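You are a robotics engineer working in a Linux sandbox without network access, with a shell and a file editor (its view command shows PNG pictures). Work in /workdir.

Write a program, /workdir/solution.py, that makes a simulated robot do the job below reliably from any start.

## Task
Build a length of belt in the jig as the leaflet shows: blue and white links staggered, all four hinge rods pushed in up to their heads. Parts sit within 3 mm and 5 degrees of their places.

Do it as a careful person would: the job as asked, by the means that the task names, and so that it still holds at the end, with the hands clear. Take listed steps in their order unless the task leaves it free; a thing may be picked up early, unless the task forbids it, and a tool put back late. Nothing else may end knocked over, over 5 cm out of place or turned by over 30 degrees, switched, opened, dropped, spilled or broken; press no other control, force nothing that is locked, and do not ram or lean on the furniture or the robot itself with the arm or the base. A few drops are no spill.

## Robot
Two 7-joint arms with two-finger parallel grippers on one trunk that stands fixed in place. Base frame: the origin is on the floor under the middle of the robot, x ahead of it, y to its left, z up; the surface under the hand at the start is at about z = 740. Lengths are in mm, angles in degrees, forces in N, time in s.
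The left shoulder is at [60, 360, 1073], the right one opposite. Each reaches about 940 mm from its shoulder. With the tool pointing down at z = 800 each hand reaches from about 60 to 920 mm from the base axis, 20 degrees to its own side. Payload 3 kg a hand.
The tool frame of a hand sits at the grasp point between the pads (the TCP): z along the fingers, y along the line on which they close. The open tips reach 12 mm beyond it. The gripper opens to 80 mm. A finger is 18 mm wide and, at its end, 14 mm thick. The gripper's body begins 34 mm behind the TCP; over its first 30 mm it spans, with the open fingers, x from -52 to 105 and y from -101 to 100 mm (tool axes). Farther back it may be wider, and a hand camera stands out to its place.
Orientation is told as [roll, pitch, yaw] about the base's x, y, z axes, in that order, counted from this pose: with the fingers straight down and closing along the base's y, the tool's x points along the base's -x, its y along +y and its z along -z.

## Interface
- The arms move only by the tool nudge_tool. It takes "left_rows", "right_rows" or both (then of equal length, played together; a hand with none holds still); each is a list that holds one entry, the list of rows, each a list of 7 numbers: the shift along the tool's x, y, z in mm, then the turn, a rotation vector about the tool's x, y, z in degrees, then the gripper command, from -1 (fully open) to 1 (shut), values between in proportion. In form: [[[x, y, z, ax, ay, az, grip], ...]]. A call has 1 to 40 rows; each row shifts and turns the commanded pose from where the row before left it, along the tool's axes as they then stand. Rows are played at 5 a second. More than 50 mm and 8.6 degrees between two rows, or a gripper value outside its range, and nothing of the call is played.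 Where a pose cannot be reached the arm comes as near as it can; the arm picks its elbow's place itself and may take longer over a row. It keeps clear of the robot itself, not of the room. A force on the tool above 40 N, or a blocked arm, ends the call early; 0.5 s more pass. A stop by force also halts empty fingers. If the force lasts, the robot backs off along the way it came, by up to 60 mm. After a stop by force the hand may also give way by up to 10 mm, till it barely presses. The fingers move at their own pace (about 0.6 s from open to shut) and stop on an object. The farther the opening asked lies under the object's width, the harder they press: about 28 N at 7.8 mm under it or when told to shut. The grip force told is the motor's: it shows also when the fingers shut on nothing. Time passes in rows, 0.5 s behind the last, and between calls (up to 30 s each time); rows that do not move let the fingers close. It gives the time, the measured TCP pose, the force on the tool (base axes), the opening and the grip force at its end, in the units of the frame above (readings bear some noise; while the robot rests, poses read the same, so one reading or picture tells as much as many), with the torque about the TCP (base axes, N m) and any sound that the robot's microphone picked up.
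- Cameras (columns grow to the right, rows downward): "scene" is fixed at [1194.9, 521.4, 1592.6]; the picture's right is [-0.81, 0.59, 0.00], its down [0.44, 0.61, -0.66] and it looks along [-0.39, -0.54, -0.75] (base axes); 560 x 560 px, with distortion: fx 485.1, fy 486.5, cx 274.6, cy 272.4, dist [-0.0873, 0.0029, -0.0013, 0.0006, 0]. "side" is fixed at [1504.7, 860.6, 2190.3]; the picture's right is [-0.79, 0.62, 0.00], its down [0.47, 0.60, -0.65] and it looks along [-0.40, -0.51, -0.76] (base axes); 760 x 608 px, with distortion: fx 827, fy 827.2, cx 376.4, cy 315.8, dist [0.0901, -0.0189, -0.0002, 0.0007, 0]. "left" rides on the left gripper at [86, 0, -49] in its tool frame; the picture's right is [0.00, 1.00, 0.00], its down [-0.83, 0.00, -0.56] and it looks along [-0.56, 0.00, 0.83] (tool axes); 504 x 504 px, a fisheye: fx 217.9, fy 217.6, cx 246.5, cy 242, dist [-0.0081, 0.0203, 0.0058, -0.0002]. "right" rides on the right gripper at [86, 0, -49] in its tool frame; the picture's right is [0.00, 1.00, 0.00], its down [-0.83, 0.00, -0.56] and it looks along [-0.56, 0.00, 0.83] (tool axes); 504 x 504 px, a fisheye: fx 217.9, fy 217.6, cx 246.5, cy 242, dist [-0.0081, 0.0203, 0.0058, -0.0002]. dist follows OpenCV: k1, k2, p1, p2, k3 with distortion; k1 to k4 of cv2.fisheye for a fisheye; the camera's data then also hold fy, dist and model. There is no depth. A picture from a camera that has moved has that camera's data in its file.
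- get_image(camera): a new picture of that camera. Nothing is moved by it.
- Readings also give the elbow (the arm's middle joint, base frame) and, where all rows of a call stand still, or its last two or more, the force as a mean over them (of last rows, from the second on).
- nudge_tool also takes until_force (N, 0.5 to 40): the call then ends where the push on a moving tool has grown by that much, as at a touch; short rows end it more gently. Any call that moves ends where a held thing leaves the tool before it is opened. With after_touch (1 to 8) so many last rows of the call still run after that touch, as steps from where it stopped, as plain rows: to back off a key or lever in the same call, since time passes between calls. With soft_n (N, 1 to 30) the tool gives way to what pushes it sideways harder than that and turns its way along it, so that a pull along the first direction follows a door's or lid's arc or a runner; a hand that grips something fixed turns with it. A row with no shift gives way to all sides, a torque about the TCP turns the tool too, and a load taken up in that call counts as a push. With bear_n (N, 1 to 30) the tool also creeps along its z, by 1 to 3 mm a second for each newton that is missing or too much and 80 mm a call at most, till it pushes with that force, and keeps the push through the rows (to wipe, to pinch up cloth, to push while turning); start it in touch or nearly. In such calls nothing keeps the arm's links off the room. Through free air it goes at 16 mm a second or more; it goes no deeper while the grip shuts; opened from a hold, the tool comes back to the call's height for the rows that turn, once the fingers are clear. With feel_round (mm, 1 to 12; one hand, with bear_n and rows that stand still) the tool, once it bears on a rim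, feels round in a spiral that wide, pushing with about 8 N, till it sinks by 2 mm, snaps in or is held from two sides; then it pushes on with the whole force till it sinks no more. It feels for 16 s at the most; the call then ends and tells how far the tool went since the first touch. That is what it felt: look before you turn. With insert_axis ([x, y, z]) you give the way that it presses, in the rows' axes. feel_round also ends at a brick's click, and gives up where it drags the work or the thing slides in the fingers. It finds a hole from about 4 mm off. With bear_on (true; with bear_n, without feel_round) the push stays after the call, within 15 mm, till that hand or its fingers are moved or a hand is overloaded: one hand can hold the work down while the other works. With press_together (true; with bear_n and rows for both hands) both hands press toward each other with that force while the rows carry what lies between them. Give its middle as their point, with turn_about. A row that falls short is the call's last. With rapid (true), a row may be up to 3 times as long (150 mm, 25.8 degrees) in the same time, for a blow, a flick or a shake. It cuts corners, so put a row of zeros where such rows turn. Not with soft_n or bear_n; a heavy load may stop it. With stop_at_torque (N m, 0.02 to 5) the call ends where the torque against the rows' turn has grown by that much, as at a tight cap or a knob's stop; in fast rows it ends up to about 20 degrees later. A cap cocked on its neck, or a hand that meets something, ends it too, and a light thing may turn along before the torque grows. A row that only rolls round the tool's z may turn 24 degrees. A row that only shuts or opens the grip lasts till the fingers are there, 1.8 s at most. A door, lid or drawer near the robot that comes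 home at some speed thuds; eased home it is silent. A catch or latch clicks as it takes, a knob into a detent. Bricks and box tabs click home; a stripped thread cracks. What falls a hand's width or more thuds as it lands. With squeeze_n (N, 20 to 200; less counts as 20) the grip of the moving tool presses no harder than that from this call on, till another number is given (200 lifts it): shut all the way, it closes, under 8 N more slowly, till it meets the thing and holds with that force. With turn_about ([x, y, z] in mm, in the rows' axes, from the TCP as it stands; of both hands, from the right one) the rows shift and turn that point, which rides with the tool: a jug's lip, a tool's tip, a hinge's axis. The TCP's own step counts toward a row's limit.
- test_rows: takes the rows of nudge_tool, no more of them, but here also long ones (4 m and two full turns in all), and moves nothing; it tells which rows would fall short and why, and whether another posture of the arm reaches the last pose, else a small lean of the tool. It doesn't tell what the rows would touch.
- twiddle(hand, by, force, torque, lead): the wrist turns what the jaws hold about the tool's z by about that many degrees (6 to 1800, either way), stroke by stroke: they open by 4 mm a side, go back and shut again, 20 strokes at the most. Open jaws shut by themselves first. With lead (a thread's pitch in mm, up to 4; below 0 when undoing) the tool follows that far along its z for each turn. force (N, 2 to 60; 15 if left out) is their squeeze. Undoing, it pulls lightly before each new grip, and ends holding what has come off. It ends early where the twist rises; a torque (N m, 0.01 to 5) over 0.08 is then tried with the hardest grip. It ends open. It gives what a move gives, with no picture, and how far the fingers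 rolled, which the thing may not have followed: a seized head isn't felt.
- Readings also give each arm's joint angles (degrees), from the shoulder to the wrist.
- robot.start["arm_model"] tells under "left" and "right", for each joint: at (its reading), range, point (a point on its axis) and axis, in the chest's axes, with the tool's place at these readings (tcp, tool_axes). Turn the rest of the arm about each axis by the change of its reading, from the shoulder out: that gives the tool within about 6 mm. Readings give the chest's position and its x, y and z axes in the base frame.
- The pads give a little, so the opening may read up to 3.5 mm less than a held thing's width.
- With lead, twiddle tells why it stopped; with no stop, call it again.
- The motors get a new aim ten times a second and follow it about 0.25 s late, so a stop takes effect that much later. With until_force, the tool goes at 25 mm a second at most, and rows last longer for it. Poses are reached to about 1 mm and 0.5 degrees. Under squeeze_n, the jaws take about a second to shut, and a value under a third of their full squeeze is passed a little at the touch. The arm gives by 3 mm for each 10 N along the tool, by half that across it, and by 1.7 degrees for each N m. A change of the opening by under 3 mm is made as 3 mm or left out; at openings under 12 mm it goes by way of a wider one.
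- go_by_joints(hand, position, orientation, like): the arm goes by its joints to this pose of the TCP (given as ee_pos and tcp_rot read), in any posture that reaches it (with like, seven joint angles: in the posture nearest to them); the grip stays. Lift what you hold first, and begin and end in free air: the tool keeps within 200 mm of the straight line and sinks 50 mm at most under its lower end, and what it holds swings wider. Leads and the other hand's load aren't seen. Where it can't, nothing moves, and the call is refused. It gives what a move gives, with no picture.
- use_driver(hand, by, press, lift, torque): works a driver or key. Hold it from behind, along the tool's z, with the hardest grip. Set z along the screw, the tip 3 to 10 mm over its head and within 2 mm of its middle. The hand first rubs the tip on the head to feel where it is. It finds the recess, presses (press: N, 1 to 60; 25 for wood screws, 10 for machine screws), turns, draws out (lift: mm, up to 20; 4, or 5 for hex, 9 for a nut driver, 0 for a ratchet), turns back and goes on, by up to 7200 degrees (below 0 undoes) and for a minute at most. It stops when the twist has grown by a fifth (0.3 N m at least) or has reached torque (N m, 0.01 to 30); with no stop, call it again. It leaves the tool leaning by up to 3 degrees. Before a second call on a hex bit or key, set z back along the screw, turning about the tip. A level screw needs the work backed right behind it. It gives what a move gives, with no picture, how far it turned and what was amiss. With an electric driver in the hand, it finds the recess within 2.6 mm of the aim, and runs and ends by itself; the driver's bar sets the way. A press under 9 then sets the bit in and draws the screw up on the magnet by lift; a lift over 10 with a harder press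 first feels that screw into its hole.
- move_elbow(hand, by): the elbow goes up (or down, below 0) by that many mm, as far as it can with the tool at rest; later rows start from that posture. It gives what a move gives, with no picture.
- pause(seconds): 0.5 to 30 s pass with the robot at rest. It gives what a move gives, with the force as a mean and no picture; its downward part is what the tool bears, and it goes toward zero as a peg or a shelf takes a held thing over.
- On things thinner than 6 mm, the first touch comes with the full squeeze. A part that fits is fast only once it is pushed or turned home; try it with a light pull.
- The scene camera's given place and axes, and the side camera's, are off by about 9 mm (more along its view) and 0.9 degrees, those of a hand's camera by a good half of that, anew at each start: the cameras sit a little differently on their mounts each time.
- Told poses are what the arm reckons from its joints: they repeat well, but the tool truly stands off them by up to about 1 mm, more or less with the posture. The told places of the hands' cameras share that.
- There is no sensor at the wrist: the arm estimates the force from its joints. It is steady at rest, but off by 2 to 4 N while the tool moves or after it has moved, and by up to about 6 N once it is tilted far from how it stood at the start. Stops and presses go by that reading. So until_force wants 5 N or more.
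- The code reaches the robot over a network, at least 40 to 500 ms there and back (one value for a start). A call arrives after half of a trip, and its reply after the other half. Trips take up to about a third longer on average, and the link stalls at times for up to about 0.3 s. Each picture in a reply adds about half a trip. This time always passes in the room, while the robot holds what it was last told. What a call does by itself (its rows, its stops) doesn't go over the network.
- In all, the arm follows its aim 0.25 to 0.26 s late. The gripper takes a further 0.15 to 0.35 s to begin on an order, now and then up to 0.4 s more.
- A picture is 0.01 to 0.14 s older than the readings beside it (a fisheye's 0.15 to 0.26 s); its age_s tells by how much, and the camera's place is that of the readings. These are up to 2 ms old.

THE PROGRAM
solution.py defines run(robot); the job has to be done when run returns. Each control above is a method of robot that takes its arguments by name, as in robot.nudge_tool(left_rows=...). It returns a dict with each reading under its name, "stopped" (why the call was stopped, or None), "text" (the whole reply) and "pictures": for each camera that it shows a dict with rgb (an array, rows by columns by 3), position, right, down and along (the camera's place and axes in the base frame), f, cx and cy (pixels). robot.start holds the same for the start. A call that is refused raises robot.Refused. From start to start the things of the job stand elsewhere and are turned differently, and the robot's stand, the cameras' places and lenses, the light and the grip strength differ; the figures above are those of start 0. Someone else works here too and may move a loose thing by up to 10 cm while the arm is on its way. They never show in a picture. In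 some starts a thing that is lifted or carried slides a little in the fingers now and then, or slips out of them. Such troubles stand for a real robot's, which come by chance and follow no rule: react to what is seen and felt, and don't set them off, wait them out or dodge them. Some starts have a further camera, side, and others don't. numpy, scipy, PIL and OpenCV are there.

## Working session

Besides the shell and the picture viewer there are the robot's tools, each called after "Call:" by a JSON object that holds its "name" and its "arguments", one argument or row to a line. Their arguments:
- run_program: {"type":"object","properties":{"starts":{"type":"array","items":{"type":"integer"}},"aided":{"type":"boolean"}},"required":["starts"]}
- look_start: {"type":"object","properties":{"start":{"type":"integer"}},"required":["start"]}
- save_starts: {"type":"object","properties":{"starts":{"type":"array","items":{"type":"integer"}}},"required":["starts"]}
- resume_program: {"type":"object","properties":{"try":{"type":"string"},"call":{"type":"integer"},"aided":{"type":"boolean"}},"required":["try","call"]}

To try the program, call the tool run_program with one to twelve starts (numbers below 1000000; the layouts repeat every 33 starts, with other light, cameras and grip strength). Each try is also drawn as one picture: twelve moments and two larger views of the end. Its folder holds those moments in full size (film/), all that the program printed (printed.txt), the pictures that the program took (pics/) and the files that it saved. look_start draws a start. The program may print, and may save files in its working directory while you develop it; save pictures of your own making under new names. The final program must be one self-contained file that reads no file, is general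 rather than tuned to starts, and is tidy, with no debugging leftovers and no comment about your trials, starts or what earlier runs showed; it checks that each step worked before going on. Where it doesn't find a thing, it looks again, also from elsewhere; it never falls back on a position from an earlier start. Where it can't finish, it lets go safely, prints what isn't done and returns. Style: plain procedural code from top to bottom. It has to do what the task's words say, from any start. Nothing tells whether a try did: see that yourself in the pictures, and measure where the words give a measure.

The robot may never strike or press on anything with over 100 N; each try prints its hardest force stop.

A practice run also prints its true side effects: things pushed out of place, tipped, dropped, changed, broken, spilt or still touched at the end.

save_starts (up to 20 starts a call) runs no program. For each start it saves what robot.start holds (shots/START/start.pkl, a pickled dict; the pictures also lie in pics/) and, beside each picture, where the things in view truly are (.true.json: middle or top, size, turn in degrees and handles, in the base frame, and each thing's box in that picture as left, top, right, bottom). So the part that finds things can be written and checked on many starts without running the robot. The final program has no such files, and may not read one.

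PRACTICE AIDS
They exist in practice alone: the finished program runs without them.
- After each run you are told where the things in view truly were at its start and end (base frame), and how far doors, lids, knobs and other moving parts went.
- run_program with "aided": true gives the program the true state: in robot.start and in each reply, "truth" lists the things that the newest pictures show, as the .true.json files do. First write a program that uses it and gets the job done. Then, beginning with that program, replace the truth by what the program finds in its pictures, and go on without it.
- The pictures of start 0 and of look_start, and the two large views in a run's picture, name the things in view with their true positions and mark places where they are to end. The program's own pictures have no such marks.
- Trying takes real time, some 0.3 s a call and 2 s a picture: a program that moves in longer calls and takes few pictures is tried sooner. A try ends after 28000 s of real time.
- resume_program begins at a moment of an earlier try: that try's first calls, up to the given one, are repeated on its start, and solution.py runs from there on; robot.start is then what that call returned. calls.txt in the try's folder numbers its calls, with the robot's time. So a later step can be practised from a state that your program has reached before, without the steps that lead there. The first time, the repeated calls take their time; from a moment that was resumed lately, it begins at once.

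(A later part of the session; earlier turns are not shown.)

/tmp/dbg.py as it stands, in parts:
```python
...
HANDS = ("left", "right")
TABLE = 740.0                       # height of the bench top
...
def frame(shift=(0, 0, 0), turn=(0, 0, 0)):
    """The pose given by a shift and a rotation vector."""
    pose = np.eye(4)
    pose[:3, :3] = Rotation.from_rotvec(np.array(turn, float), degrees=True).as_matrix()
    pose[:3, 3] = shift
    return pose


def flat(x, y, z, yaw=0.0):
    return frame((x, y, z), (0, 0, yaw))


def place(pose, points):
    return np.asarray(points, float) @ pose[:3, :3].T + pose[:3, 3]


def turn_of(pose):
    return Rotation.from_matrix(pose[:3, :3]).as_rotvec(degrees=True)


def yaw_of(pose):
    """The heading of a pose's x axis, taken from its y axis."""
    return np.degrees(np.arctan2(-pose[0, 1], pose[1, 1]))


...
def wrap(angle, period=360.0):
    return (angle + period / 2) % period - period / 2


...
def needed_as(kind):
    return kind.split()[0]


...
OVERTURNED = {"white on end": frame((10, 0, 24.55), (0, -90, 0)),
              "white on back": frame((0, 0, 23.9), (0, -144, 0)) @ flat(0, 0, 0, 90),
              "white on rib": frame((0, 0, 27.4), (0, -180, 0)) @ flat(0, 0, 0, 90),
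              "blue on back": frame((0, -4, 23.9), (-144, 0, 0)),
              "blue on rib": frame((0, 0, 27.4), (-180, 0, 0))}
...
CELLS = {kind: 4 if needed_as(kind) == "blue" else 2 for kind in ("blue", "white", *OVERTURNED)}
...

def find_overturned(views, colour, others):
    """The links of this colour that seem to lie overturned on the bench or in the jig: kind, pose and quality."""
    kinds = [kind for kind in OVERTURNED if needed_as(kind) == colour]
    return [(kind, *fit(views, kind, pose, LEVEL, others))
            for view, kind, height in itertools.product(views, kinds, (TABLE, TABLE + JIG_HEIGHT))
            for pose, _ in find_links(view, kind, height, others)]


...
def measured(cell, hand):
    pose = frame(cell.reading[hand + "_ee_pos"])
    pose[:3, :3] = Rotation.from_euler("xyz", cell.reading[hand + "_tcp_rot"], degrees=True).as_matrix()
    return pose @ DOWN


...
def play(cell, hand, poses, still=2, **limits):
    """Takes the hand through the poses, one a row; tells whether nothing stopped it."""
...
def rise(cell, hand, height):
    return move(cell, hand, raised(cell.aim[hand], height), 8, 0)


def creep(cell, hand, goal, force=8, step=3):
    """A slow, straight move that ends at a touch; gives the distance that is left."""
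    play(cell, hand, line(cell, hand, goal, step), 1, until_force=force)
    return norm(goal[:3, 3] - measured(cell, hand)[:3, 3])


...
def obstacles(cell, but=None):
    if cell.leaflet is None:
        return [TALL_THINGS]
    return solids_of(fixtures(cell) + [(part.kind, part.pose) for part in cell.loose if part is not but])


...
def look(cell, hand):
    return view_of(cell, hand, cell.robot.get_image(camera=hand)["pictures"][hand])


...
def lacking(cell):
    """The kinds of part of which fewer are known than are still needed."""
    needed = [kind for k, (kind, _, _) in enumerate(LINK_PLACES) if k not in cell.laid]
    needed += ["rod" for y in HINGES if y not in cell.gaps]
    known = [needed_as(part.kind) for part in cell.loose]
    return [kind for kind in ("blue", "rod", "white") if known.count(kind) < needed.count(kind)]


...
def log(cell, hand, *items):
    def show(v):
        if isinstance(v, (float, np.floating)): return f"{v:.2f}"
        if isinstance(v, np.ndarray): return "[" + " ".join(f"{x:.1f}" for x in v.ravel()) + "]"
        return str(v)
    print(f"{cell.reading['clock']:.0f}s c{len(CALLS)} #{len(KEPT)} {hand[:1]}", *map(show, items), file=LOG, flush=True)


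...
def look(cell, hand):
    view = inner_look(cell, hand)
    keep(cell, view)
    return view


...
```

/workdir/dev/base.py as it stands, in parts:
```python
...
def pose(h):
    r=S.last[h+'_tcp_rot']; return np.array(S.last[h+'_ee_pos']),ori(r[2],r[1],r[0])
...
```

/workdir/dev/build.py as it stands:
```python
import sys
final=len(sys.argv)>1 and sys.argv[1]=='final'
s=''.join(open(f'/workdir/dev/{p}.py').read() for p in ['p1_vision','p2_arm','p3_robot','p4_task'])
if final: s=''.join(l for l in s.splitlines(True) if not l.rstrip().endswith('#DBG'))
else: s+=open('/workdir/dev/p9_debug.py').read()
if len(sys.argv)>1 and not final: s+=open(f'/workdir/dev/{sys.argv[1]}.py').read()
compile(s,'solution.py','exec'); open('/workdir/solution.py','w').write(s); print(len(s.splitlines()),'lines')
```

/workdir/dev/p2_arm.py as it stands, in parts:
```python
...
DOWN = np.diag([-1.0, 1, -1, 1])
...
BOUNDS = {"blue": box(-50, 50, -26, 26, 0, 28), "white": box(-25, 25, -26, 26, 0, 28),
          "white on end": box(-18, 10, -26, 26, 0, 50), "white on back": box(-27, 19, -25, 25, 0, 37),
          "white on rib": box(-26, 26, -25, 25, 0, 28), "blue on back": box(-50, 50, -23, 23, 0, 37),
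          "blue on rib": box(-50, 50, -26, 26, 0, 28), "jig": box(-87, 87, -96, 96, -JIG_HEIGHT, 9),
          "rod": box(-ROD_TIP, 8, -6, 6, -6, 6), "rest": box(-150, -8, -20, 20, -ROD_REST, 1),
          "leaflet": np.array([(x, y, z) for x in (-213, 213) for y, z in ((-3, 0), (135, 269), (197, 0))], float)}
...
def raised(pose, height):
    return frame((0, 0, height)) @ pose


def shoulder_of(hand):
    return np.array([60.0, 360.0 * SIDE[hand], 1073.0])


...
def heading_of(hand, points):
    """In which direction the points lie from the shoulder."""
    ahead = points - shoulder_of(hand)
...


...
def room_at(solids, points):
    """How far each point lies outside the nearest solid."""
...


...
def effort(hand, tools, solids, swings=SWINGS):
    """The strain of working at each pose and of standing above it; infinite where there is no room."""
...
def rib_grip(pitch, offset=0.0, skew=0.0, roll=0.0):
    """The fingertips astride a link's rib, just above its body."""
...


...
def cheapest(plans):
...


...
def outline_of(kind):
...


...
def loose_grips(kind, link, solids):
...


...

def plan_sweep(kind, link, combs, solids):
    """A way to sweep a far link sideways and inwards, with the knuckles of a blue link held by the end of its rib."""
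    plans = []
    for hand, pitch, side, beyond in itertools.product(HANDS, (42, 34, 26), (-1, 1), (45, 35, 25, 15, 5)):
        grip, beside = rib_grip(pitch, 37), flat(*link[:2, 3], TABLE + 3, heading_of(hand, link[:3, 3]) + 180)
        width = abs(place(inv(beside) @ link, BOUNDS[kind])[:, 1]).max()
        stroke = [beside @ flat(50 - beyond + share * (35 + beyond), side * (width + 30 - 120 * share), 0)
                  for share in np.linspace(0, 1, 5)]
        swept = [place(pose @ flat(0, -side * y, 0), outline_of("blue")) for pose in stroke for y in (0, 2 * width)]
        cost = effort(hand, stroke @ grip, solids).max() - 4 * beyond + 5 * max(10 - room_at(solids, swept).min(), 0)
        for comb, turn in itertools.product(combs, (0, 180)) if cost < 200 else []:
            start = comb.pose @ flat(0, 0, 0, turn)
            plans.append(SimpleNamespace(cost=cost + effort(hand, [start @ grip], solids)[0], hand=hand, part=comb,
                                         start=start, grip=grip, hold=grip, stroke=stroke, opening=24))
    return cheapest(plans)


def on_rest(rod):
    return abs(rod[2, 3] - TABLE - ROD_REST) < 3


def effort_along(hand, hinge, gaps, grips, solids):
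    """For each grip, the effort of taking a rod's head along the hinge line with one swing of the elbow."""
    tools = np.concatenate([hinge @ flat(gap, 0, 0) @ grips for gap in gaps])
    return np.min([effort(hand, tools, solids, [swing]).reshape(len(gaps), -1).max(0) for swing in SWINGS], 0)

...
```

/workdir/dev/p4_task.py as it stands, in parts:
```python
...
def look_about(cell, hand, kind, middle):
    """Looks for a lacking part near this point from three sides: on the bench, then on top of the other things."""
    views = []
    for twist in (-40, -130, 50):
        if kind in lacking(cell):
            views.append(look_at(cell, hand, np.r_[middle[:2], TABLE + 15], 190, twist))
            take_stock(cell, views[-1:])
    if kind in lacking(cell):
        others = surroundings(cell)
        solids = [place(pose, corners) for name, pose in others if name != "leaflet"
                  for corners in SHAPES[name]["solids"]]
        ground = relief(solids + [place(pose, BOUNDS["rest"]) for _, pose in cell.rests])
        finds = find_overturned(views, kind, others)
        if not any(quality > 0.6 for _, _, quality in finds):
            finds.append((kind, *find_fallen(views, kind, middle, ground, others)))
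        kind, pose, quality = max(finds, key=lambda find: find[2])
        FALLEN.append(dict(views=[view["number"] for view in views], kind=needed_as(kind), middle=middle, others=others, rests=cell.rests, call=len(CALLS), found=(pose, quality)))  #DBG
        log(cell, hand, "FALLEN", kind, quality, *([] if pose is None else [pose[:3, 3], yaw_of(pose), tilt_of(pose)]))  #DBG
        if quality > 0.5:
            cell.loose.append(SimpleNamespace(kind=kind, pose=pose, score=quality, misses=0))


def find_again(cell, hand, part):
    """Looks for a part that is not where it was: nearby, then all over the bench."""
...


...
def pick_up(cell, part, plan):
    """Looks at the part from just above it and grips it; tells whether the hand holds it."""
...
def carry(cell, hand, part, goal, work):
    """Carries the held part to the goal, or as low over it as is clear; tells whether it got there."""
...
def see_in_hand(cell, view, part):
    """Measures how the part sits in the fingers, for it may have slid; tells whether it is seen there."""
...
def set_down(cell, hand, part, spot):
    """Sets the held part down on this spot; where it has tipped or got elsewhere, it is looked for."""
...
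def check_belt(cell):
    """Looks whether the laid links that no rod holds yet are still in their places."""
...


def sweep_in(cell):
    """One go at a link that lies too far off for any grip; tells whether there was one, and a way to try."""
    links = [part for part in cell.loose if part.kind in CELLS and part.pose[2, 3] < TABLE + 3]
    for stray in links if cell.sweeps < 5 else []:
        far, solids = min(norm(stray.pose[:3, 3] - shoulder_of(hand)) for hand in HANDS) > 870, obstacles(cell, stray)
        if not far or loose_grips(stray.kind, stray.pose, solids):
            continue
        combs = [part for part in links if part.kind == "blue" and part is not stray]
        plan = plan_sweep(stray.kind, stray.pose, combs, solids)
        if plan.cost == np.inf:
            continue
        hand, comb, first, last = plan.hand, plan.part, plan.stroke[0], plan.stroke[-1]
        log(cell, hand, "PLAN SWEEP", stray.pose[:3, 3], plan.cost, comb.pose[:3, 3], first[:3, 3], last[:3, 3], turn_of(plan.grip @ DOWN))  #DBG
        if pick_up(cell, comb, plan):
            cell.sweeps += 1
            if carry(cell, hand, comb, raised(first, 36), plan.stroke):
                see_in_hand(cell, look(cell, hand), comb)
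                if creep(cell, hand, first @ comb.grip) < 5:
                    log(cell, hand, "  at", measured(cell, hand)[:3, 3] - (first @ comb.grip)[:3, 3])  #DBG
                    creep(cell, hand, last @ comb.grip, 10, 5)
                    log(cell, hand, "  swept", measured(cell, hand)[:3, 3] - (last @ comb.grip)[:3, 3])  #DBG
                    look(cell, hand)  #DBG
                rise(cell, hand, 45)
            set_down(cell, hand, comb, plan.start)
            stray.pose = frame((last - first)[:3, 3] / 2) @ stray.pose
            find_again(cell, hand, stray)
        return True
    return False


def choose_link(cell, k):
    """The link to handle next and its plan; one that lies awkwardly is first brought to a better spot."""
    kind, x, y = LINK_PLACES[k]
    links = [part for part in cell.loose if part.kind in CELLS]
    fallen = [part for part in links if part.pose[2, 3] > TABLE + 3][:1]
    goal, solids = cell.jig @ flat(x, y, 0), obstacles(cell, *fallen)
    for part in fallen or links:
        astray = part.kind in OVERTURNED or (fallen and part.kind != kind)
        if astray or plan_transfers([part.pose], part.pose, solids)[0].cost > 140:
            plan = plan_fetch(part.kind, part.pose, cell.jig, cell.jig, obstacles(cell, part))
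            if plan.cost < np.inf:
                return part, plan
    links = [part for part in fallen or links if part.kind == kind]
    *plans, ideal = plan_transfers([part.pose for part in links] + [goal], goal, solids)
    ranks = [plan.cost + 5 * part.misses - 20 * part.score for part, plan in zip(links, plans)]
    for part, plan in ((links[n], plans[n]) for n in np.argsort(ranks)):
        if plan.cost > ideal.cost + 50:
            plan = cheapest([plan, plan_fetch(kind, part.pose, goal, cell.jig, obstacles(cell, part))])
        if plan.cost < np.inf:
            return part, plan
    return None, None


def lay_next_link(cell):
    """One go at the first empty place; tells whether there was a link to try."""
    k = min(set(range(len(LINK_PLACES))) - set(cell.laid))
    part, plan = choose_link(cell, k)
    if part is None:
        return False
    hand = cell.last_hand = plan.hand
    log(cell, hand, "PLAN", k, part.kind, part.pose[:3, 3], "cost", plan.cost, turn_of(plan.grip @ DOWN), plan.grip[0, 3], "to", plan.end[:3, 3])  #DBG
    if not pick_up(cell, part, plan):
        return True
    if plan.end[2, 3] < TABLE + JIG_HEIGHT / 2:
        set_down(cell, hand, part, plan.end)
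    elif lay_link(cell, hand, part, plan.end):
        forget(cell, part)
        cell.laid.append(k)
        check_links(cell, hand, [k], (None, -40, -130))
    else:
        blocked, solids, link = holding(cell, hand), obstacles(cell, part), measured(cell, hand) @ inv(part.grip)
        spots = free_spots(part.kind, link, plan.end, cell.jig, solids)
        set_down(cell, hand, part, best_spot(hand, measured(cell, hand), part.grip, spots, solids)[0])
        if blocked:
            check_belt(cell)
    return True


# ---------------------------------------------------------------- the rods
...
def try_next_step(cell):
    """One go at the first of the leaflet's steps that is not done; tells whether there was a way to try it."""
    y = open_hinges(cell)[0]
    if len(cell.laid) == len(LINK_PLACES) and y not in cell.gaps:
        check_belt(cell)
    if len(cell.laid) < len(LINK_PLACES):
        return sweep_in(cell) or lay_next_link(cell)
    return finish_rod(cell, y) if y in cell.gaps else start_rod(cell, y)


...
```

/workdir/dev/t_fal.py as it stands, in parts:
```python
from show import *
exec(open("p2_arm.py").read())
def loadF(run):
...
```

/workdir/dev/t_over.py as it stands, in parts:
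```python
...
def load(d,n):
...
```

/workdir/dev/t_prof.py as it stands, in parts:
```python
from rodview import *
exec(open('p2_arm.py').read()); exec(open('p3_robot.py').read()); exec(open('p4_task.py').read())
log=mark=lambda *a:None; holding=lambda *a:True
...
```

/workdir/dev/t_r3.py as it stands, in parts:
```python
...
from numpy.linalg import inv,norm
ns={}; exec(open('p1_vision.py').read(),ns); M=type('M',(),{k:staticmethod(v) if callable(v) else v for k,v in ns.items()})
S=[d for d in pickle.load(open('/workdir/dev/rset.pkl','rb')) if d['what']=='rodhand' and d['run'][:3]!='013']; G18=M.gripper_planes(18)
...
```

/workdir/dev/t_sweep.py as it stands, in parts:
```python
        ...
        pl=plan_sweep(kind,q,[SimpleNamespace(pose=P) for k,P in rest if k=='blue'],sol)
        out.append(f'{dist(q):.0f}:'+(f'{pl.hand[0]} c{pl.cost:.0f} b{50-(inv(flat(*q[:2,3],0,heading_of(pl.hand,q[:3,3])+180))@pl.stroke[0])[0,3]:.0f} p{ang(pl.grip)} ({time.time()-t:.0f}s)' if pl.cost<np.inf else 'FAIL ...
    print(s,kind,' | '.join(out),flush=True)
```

View /workdir/v/s.png

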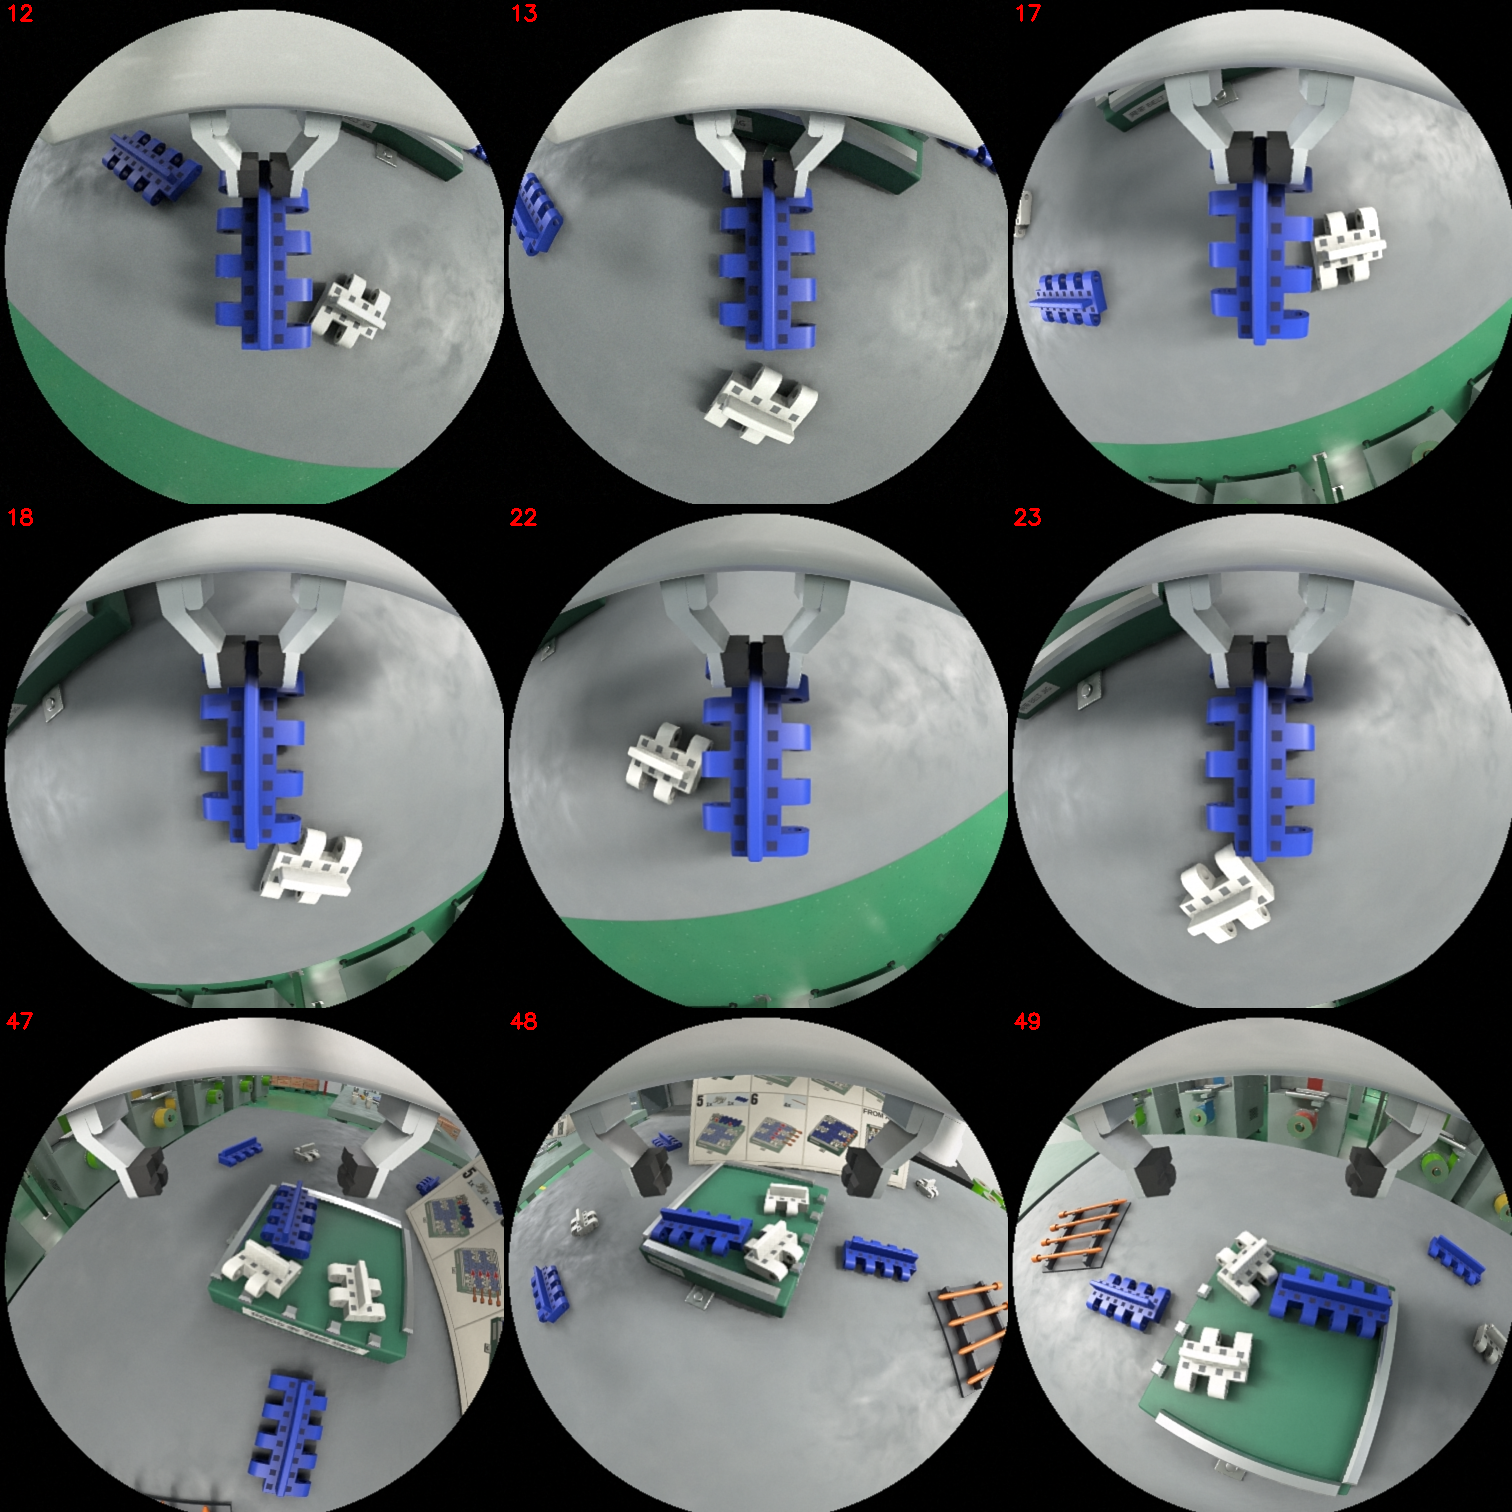

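```bash
cd /workdir/dev; python3 - <<'E'
s=open('p2_arm.py').read()
a=s.index('def plan_sweep'); b=s.index('def on_rest')
s=s[:a]+'''def plan_sweep(kind, link, combs, solids):
    """A way to sweep a far link in, with the side of a blue link that is held by the end of its rib.

    This comb pushes the link square-on along an arc, which bends inwards as the reach allows.
    """
    plans = []
    for hand, pitch in itertools.product(HANDS, (42, 34, 26)):
        grip = rib_grip(pitch, 37)
        starts = [(comb, comb.pose @ flat(0, 0, 0, turn)) for comb in combs for turn in (0, 180)]
        taking = effort(hand, [start @ grip for _, start in starts], solids)
        for side, slant, beyond in itertools.product((-1, 1), range(0, 41, 8), (30, 20, 10)):
            arc = [flat(*link[:2, 3], TABLE + 3, heading_of(hand, link[:3, 3]) + 180 + side * slant)]
            for step in range(10):
                arc.append(arc[-1] @ flat(0, -14 * side, 0, 3 * side))
            width = abs(place(inv(arc[0]) @ link, BOUNDS[kind])[:, 1]).max()
            stroke = arc @ flat(50 - beyond, side * (width + 30), 0)
            room = room_at(solids, [place(pose, outline_of("blue")) for pose in [*arc, *stroke]]).min()
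            cost = effort(hand, stroke[::2] @ grip, solids).max() + 10 * max(10 - room, 0) - 4 * (slant + beyond)
            comb, start = starts[taking.argmin()]
            plans.append(SimpleNamespace(cost=cost + taking.min(), hand=hand, part=comb, start=start, grip=grip,
                                         hold=grip, stroke=stroke, end=arc[-1], opening=24))
    return cheapest(plans)


'''+s[b:]
open('p2_arm.py','w').write(s)

s=open('p1_vision.py').read()
s=s.replace('''def find_overturned(views, colour, others):
    """The links of this colour that seem to lie overturned on the bench or in the jig: kind, pose and quality."""
    kinds = [kind for kind in OVERTURNED if needed_as(kind) == colour]
''','''def find_lying(views, colour, others):
    """The links of this colour that seem to lie on the bench or in the jig, any way up: kind, pose and quality."""
    kinds = [kind for kind in CELLS if needed_as(kind) == colour]
''')
open('p1_vision.py','w').write(s)

s=open('p4_task.py').read()
s=s.replace("find_overturned(","find_lying(")
a=s.index('def sweep_in'); b=s.index('def choose_link')
s=s[:a]+'''def sweep_in(cell, stray):
    """One go at sweeping this link in, if it lies too far off for any grip; tells whether there was a way to try."""
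    solids, distance = obstacles(cell, stray), min(norm(stray.pose[:3, 3] - shoulder_of(hand)) for hand in HANDS)
    combs = [part for part in cell.loose if part.kind == "blue" and part.pose[2, 3] < TABLE + 3 and part is not stray]
    if distance < 870 or not combs or cell.sweeps == 5 or loose_grips(stray.kind, stray.pose, solids):
        return False
    plan = plan_sweep(stray.kind, stray.pose, combs, solids)
    if plan.cost == np.inf:
        return False
    hand, comb = plan.hand, plan.part
    log(cell, hand, "PLAN SWEEP", stray.pose[:3, 3], "cost", plan.cost, comb.pose[:3, 3], "to", plan.end[:3, 3], "slant", wrap(yaw_of(plan.stroke[0]) - heading_of(hand, stray.pose[:3, 3]) - 180), (inv(plan.end) @ plan.stroke[-1])[:3, 3], turn_of(plan.grip @ DOWN))  #DBG
    if pick_up(cell, comb, plan):
        cell.sweeps += 1
        if carry(cell, hand, comb, raised(plan.stroke[0], 36), plan.stroke):
            see_in_hand(cell, look(cell, hand), comb)
            if creep(cell, hand, plan.stroke[0] @ comb.grip) < 5:
                play(cell, hand, plan.stroke @ comb.grip, 1, until_force=10)
                log(cell, hand, "  swept", measured(cell, hand)[:3, 3] - (plan.stroke[-1] @ comb.grip)[:3, 3])  #DBG
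                look(cell, hand)  #DBG
                stray.pose = frame((plan.end - stray.pose)[:3, 3] * (1, 1, 0)) @ stray.pose
            rise(cell, hand, 45)
        set_down(cell, hand, comb, plan.start)
        find_again(cell, hand, stray)
    return True


'''+s[b:]
s=s.replace("        return sweep_in(cell) or lay_next_link(cell)\n","        return any(sweep_in(cell, part) for part in cell.loose if part.kind in CELLS) or lay_next_link(cell)\n")
s=s.replace('''        if blocked:
            check_belt(cell)
''','''        if blocked:
            check_belt(cell)
            for kind in lacking(cell):
                look_about(cell, hand, kind, plan.end[:3, 3])
''')
open('p4_task.py','w').write(s)
s=open('t_sweep.py').read()
s=s.replace("""b{50-(inv(flat(*q[:2,3],0,heading_of(pl.hand,q[:3,3])+180))@pl.stroke[0])[0,3]:.0f}""","""b{50-(inv(pl.end)@pl.stroke[-1])[0,3]:.0f} s{wrap(yaw_of(pl.stroke[0])-heading_of(pl.hand,q[:3,3])-180):.0f} ->{dist(pl.end):.0f}""")
open('t_sweep.py','w').write(s)
E
python3 build.py >/dev/null; cp ../solution.py /tmp/dbg.py; python3 t_sweep.py
cat > t_lying.py <<'E'
import sys,pickle,glob,time,numpy as np,cv2
src=open('/tmp/dbg.py').read(); g={'__name__':'offline'}; exec(src,g)
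globals().update({k:v for k,v in g.items() if not k.startswith('__')})
for run in sys.argv[1:]:
  d=f'/workdir/runs/{run}/'
  K=pickle.load(open(d+'views.pkl','rb'))
  for F in pickle.load(open(d+'fallen.pkl','rb'))[:4]:
    if F['kind']=='rod': continue
    views=[dict(K[n],image=K[n]['rgb'].astype(np.float32),fields={}) for n in F['views']]
    t=time.time(); fs=sorted(find_lying(views,F['kind'],F['others']),key=lambda f:-f[2])
    p,q=F['found']
    print(run,F['kind'],F['middle'].round(),'was',None if p is None else p[:3,3].round(),round(q,2),round(time.time()-t),[(k,p[:3,3].round().tolist(),round(yaw_of(p)),round(q,2)) for k,p,q in fs[:5]],flush=True)
E
python3 t_lying.py 039_start535; ls ../runs/*/fallen.pkl | cut -d/ -f3 | tr '\n' ' '
```

```text
7 white 920:l c-88 b30 s8 ->879 p42 (3s) | 952:l c94 b10 s0 ->929 p42 (2s) | 979:FAIL
0 white 898:r c-149 b30 s-16 ->839 p42 (3s) | 925:r c-48 b20 s-8 ->884 p42 (3s) | 947:FAIL
9 blue 896:grip | 905:l c-40 b20 s-8 ->811 p42 (3s) | 931:FAIL
16 white 922:r c242 b10 s0 ->900 p26 (3s) | 946:FAIL | 967:FAIL
17 blue 893:r c4 b30 s-8 ->852 p34 (3s) | 914:r c272 b10 s-8 ->873 p42 (2s) | 943:FAIL
22 white 910:l c-42 b20 s0 ->888 p42 (2s) | 934:l c-70 b20 s8 ->892 p42 (2s) | 962:FAIL
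23 white 866:grip | 886:r c-170 b30 s-16 ->827 p34 (4s) | 873:grip
24 white 889:grip | 916:r c-89 b30 s8 ->875 p42 (2s) | 941:r c37 b10 s0 ->918 p42 (2s)
27 white 931:FAIL | 956:FAIL | 973:FAIL
30 blue 910:grip | 938:l c245 b10 s0 ->916 p42 (2s) | 963:FAIL
31 white 884:r c-155 b30 s-16 ->825 p26 (2s) | 910:r c-89 b20 s-8 ->869 p34 (2s) | 931:r c18 b10 s0 ->908 p42 (2s)
18 blue 883:grip | 908:grip | 932:l c145 b10 s0 ->928 p42 (2s)
19 white 881:grip | 903:r c165 b20 s24 ->826 p42 (2s) | 925:r c479 b20 s16 ->865 p42 (2s)
039_start535 white [726.  17. 816.] was [697. 310. 740.] 0.4 52 [('white', [629.0, 14.0, 770.0], 106, 0.79), ('white', [629.0, 14.0, 770.0], 106, 0.79), ('white', [629.0, 14.0, 770.0], 106, 0.79), ('white on back', [697.0, 310.0, 740.0], 27, 0.4), ('white on back', [682.0, 263.0, 770.0], 27, 0.38)]
039_start535 blue [717. -55. 784.] was [711. -54. 770.] 0.8 22 [('blue', [711.0, -54.0, 770.0], 96, 0.77), ('blue', [711.0, -54.0, 770.0], 96, 0.77), ('blue', [711.0, -54.0, 770.0], 96, 0.77)]
039_start535 white [717.  20. 784.] was [713.  27. 775.] 0.79 47 [('white', [629.0, 13.0, 770.0], 106, 0.84), ('white', [629.0, 13.0, 770.0], 106, 0.84), ('white', [629.0, 13.0, 770.0], 106, 0.84), ('white on rib', [662.0, 250.0, 770.0], -63, 0.44), ('white', [713.0, 26.0, 770.0], 162, 0.41)]
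039_start535 white [605. 138. 761.] was [685.  53. 792.] 0.35 56 [('white', [627.0, 21.0, 770.0], 94, 0.85), ('white', [627.0, 21.0, 770.0], 94, 0.85), ('white', [627.0, 21.0, 770.0], 94, 0.85), ('white on end', [624.0, 35.0, 770.0], 85, 0.33), ('white on back', [663.0, 269.0, 770.0], 25, 0.24)]
017_start133 017_start134 017_start136 017_start138 017_start140 017_start141 017_start142 017_start144 017_start147 017_start148 017_start149 017_start157 018_start133 018_start138 018_start144 018_start157 019_start133 019_start138 019_start141 019_start157 020_start133 020_start134 020_start138 020_start144 021_start133 021_start138 022_start133 022_start138 022_start157 029_start193 030_start119 030_start303 030_start305 030_start307 030_start311 030_start313 030_start315 030_start317 030_start318 030_start32 032_start104 032_start106 032_start305 032_start307 032_start313 032_start318 032_start32 032_start427 033_start427 034_start305 034_start307 034_start311 034_start313 034_start318 034_start32 035_start305 035_start307 035_start311 035_start313 037_start535 038_start535 039_start535 
```

```bash
cd /workdir; ls; ls dev; wc -l dev/p?_*.py; cat dev/build.py
```

```text
dev
pics
runs
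shots
solution.py
start0
v
bak10
bak11
bak5
bak6
bak7
bak8
bak9
base.py
build.py
f196_0.png
f196_diff.png
f196_hand.png
fit.py
geo.py
h_again.py
h_droop.py
h_drop.py
h_flip.py
h_move.py
h_over.py
h_res.py
layouts.pkl
mkset.py
mkset2.py
mont.py
off.py
p1_vision.py
p2_arm.py
p3_robot.py
p4_task.py
p9_debug.py
qset.pkl
rodset.pkl
rodset.py
rodview.py
rset.pkl
s193.png
s193b.png
s205.png
show.py
t_305.py
t_awk.py
t_blue.py
t_cal.py
t_dbg.py
t_end.py
t_f2.py
t_f3.py
t_f4.py
t_f5.py
t_f6.py
t_fal.py
t_far.py
t_feat.py
t_find.py
t_flip.py
t_fp.py
t_gbj.py
t_grip.py
t_ik.py
t_j.py
t_kin.py
t_leaf.py
t_lying.py
t_map.py
t_mock.py
t_ov.py
t_ov2.py
t_ov3.py
t_ov4.py
t_ov5.py
t_over.py
t_p2.py
t_p3.py
t_p4.py
t_plan.py
t_prof.py
t_push.py
t_q.py
t_r.py
t_r2.py
t_r3.py
t_reach.py
t_rod.py
t_sweep.py
t_top.py
t_tr.py
t_wh.py
t_x.py
  545 dev/p1_vision.py
  406 dev/p2_arm.py
  305 dev/p3_robot.py
  518 dev/p4_task.py
   59 dev/p9_debug.py
 1833 total
import sys
final=len(sys.argv)>1 and sys.argv[1]=='final'
s=''.join(open(f'/workdir/dev/{p}.py').read() for p in ['p1_vision','p2_arm','p3_robot','p4_task'])
if final: s=''.join(l for l in s.splitlines(True) if not l.rstrip().endswith('#DBG'))
else: s+=open('/workdir/dev/p9_debug.py').read()
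if len(sys.argv)>1 and not final: s+=open(f'/workdir/dev/{sys.argv[1]}.py').read()
compile(s,'solution.py','exec'); open('/workdir/solution.py','w').write(s); print(len(s.splitlines()),'lines')
```

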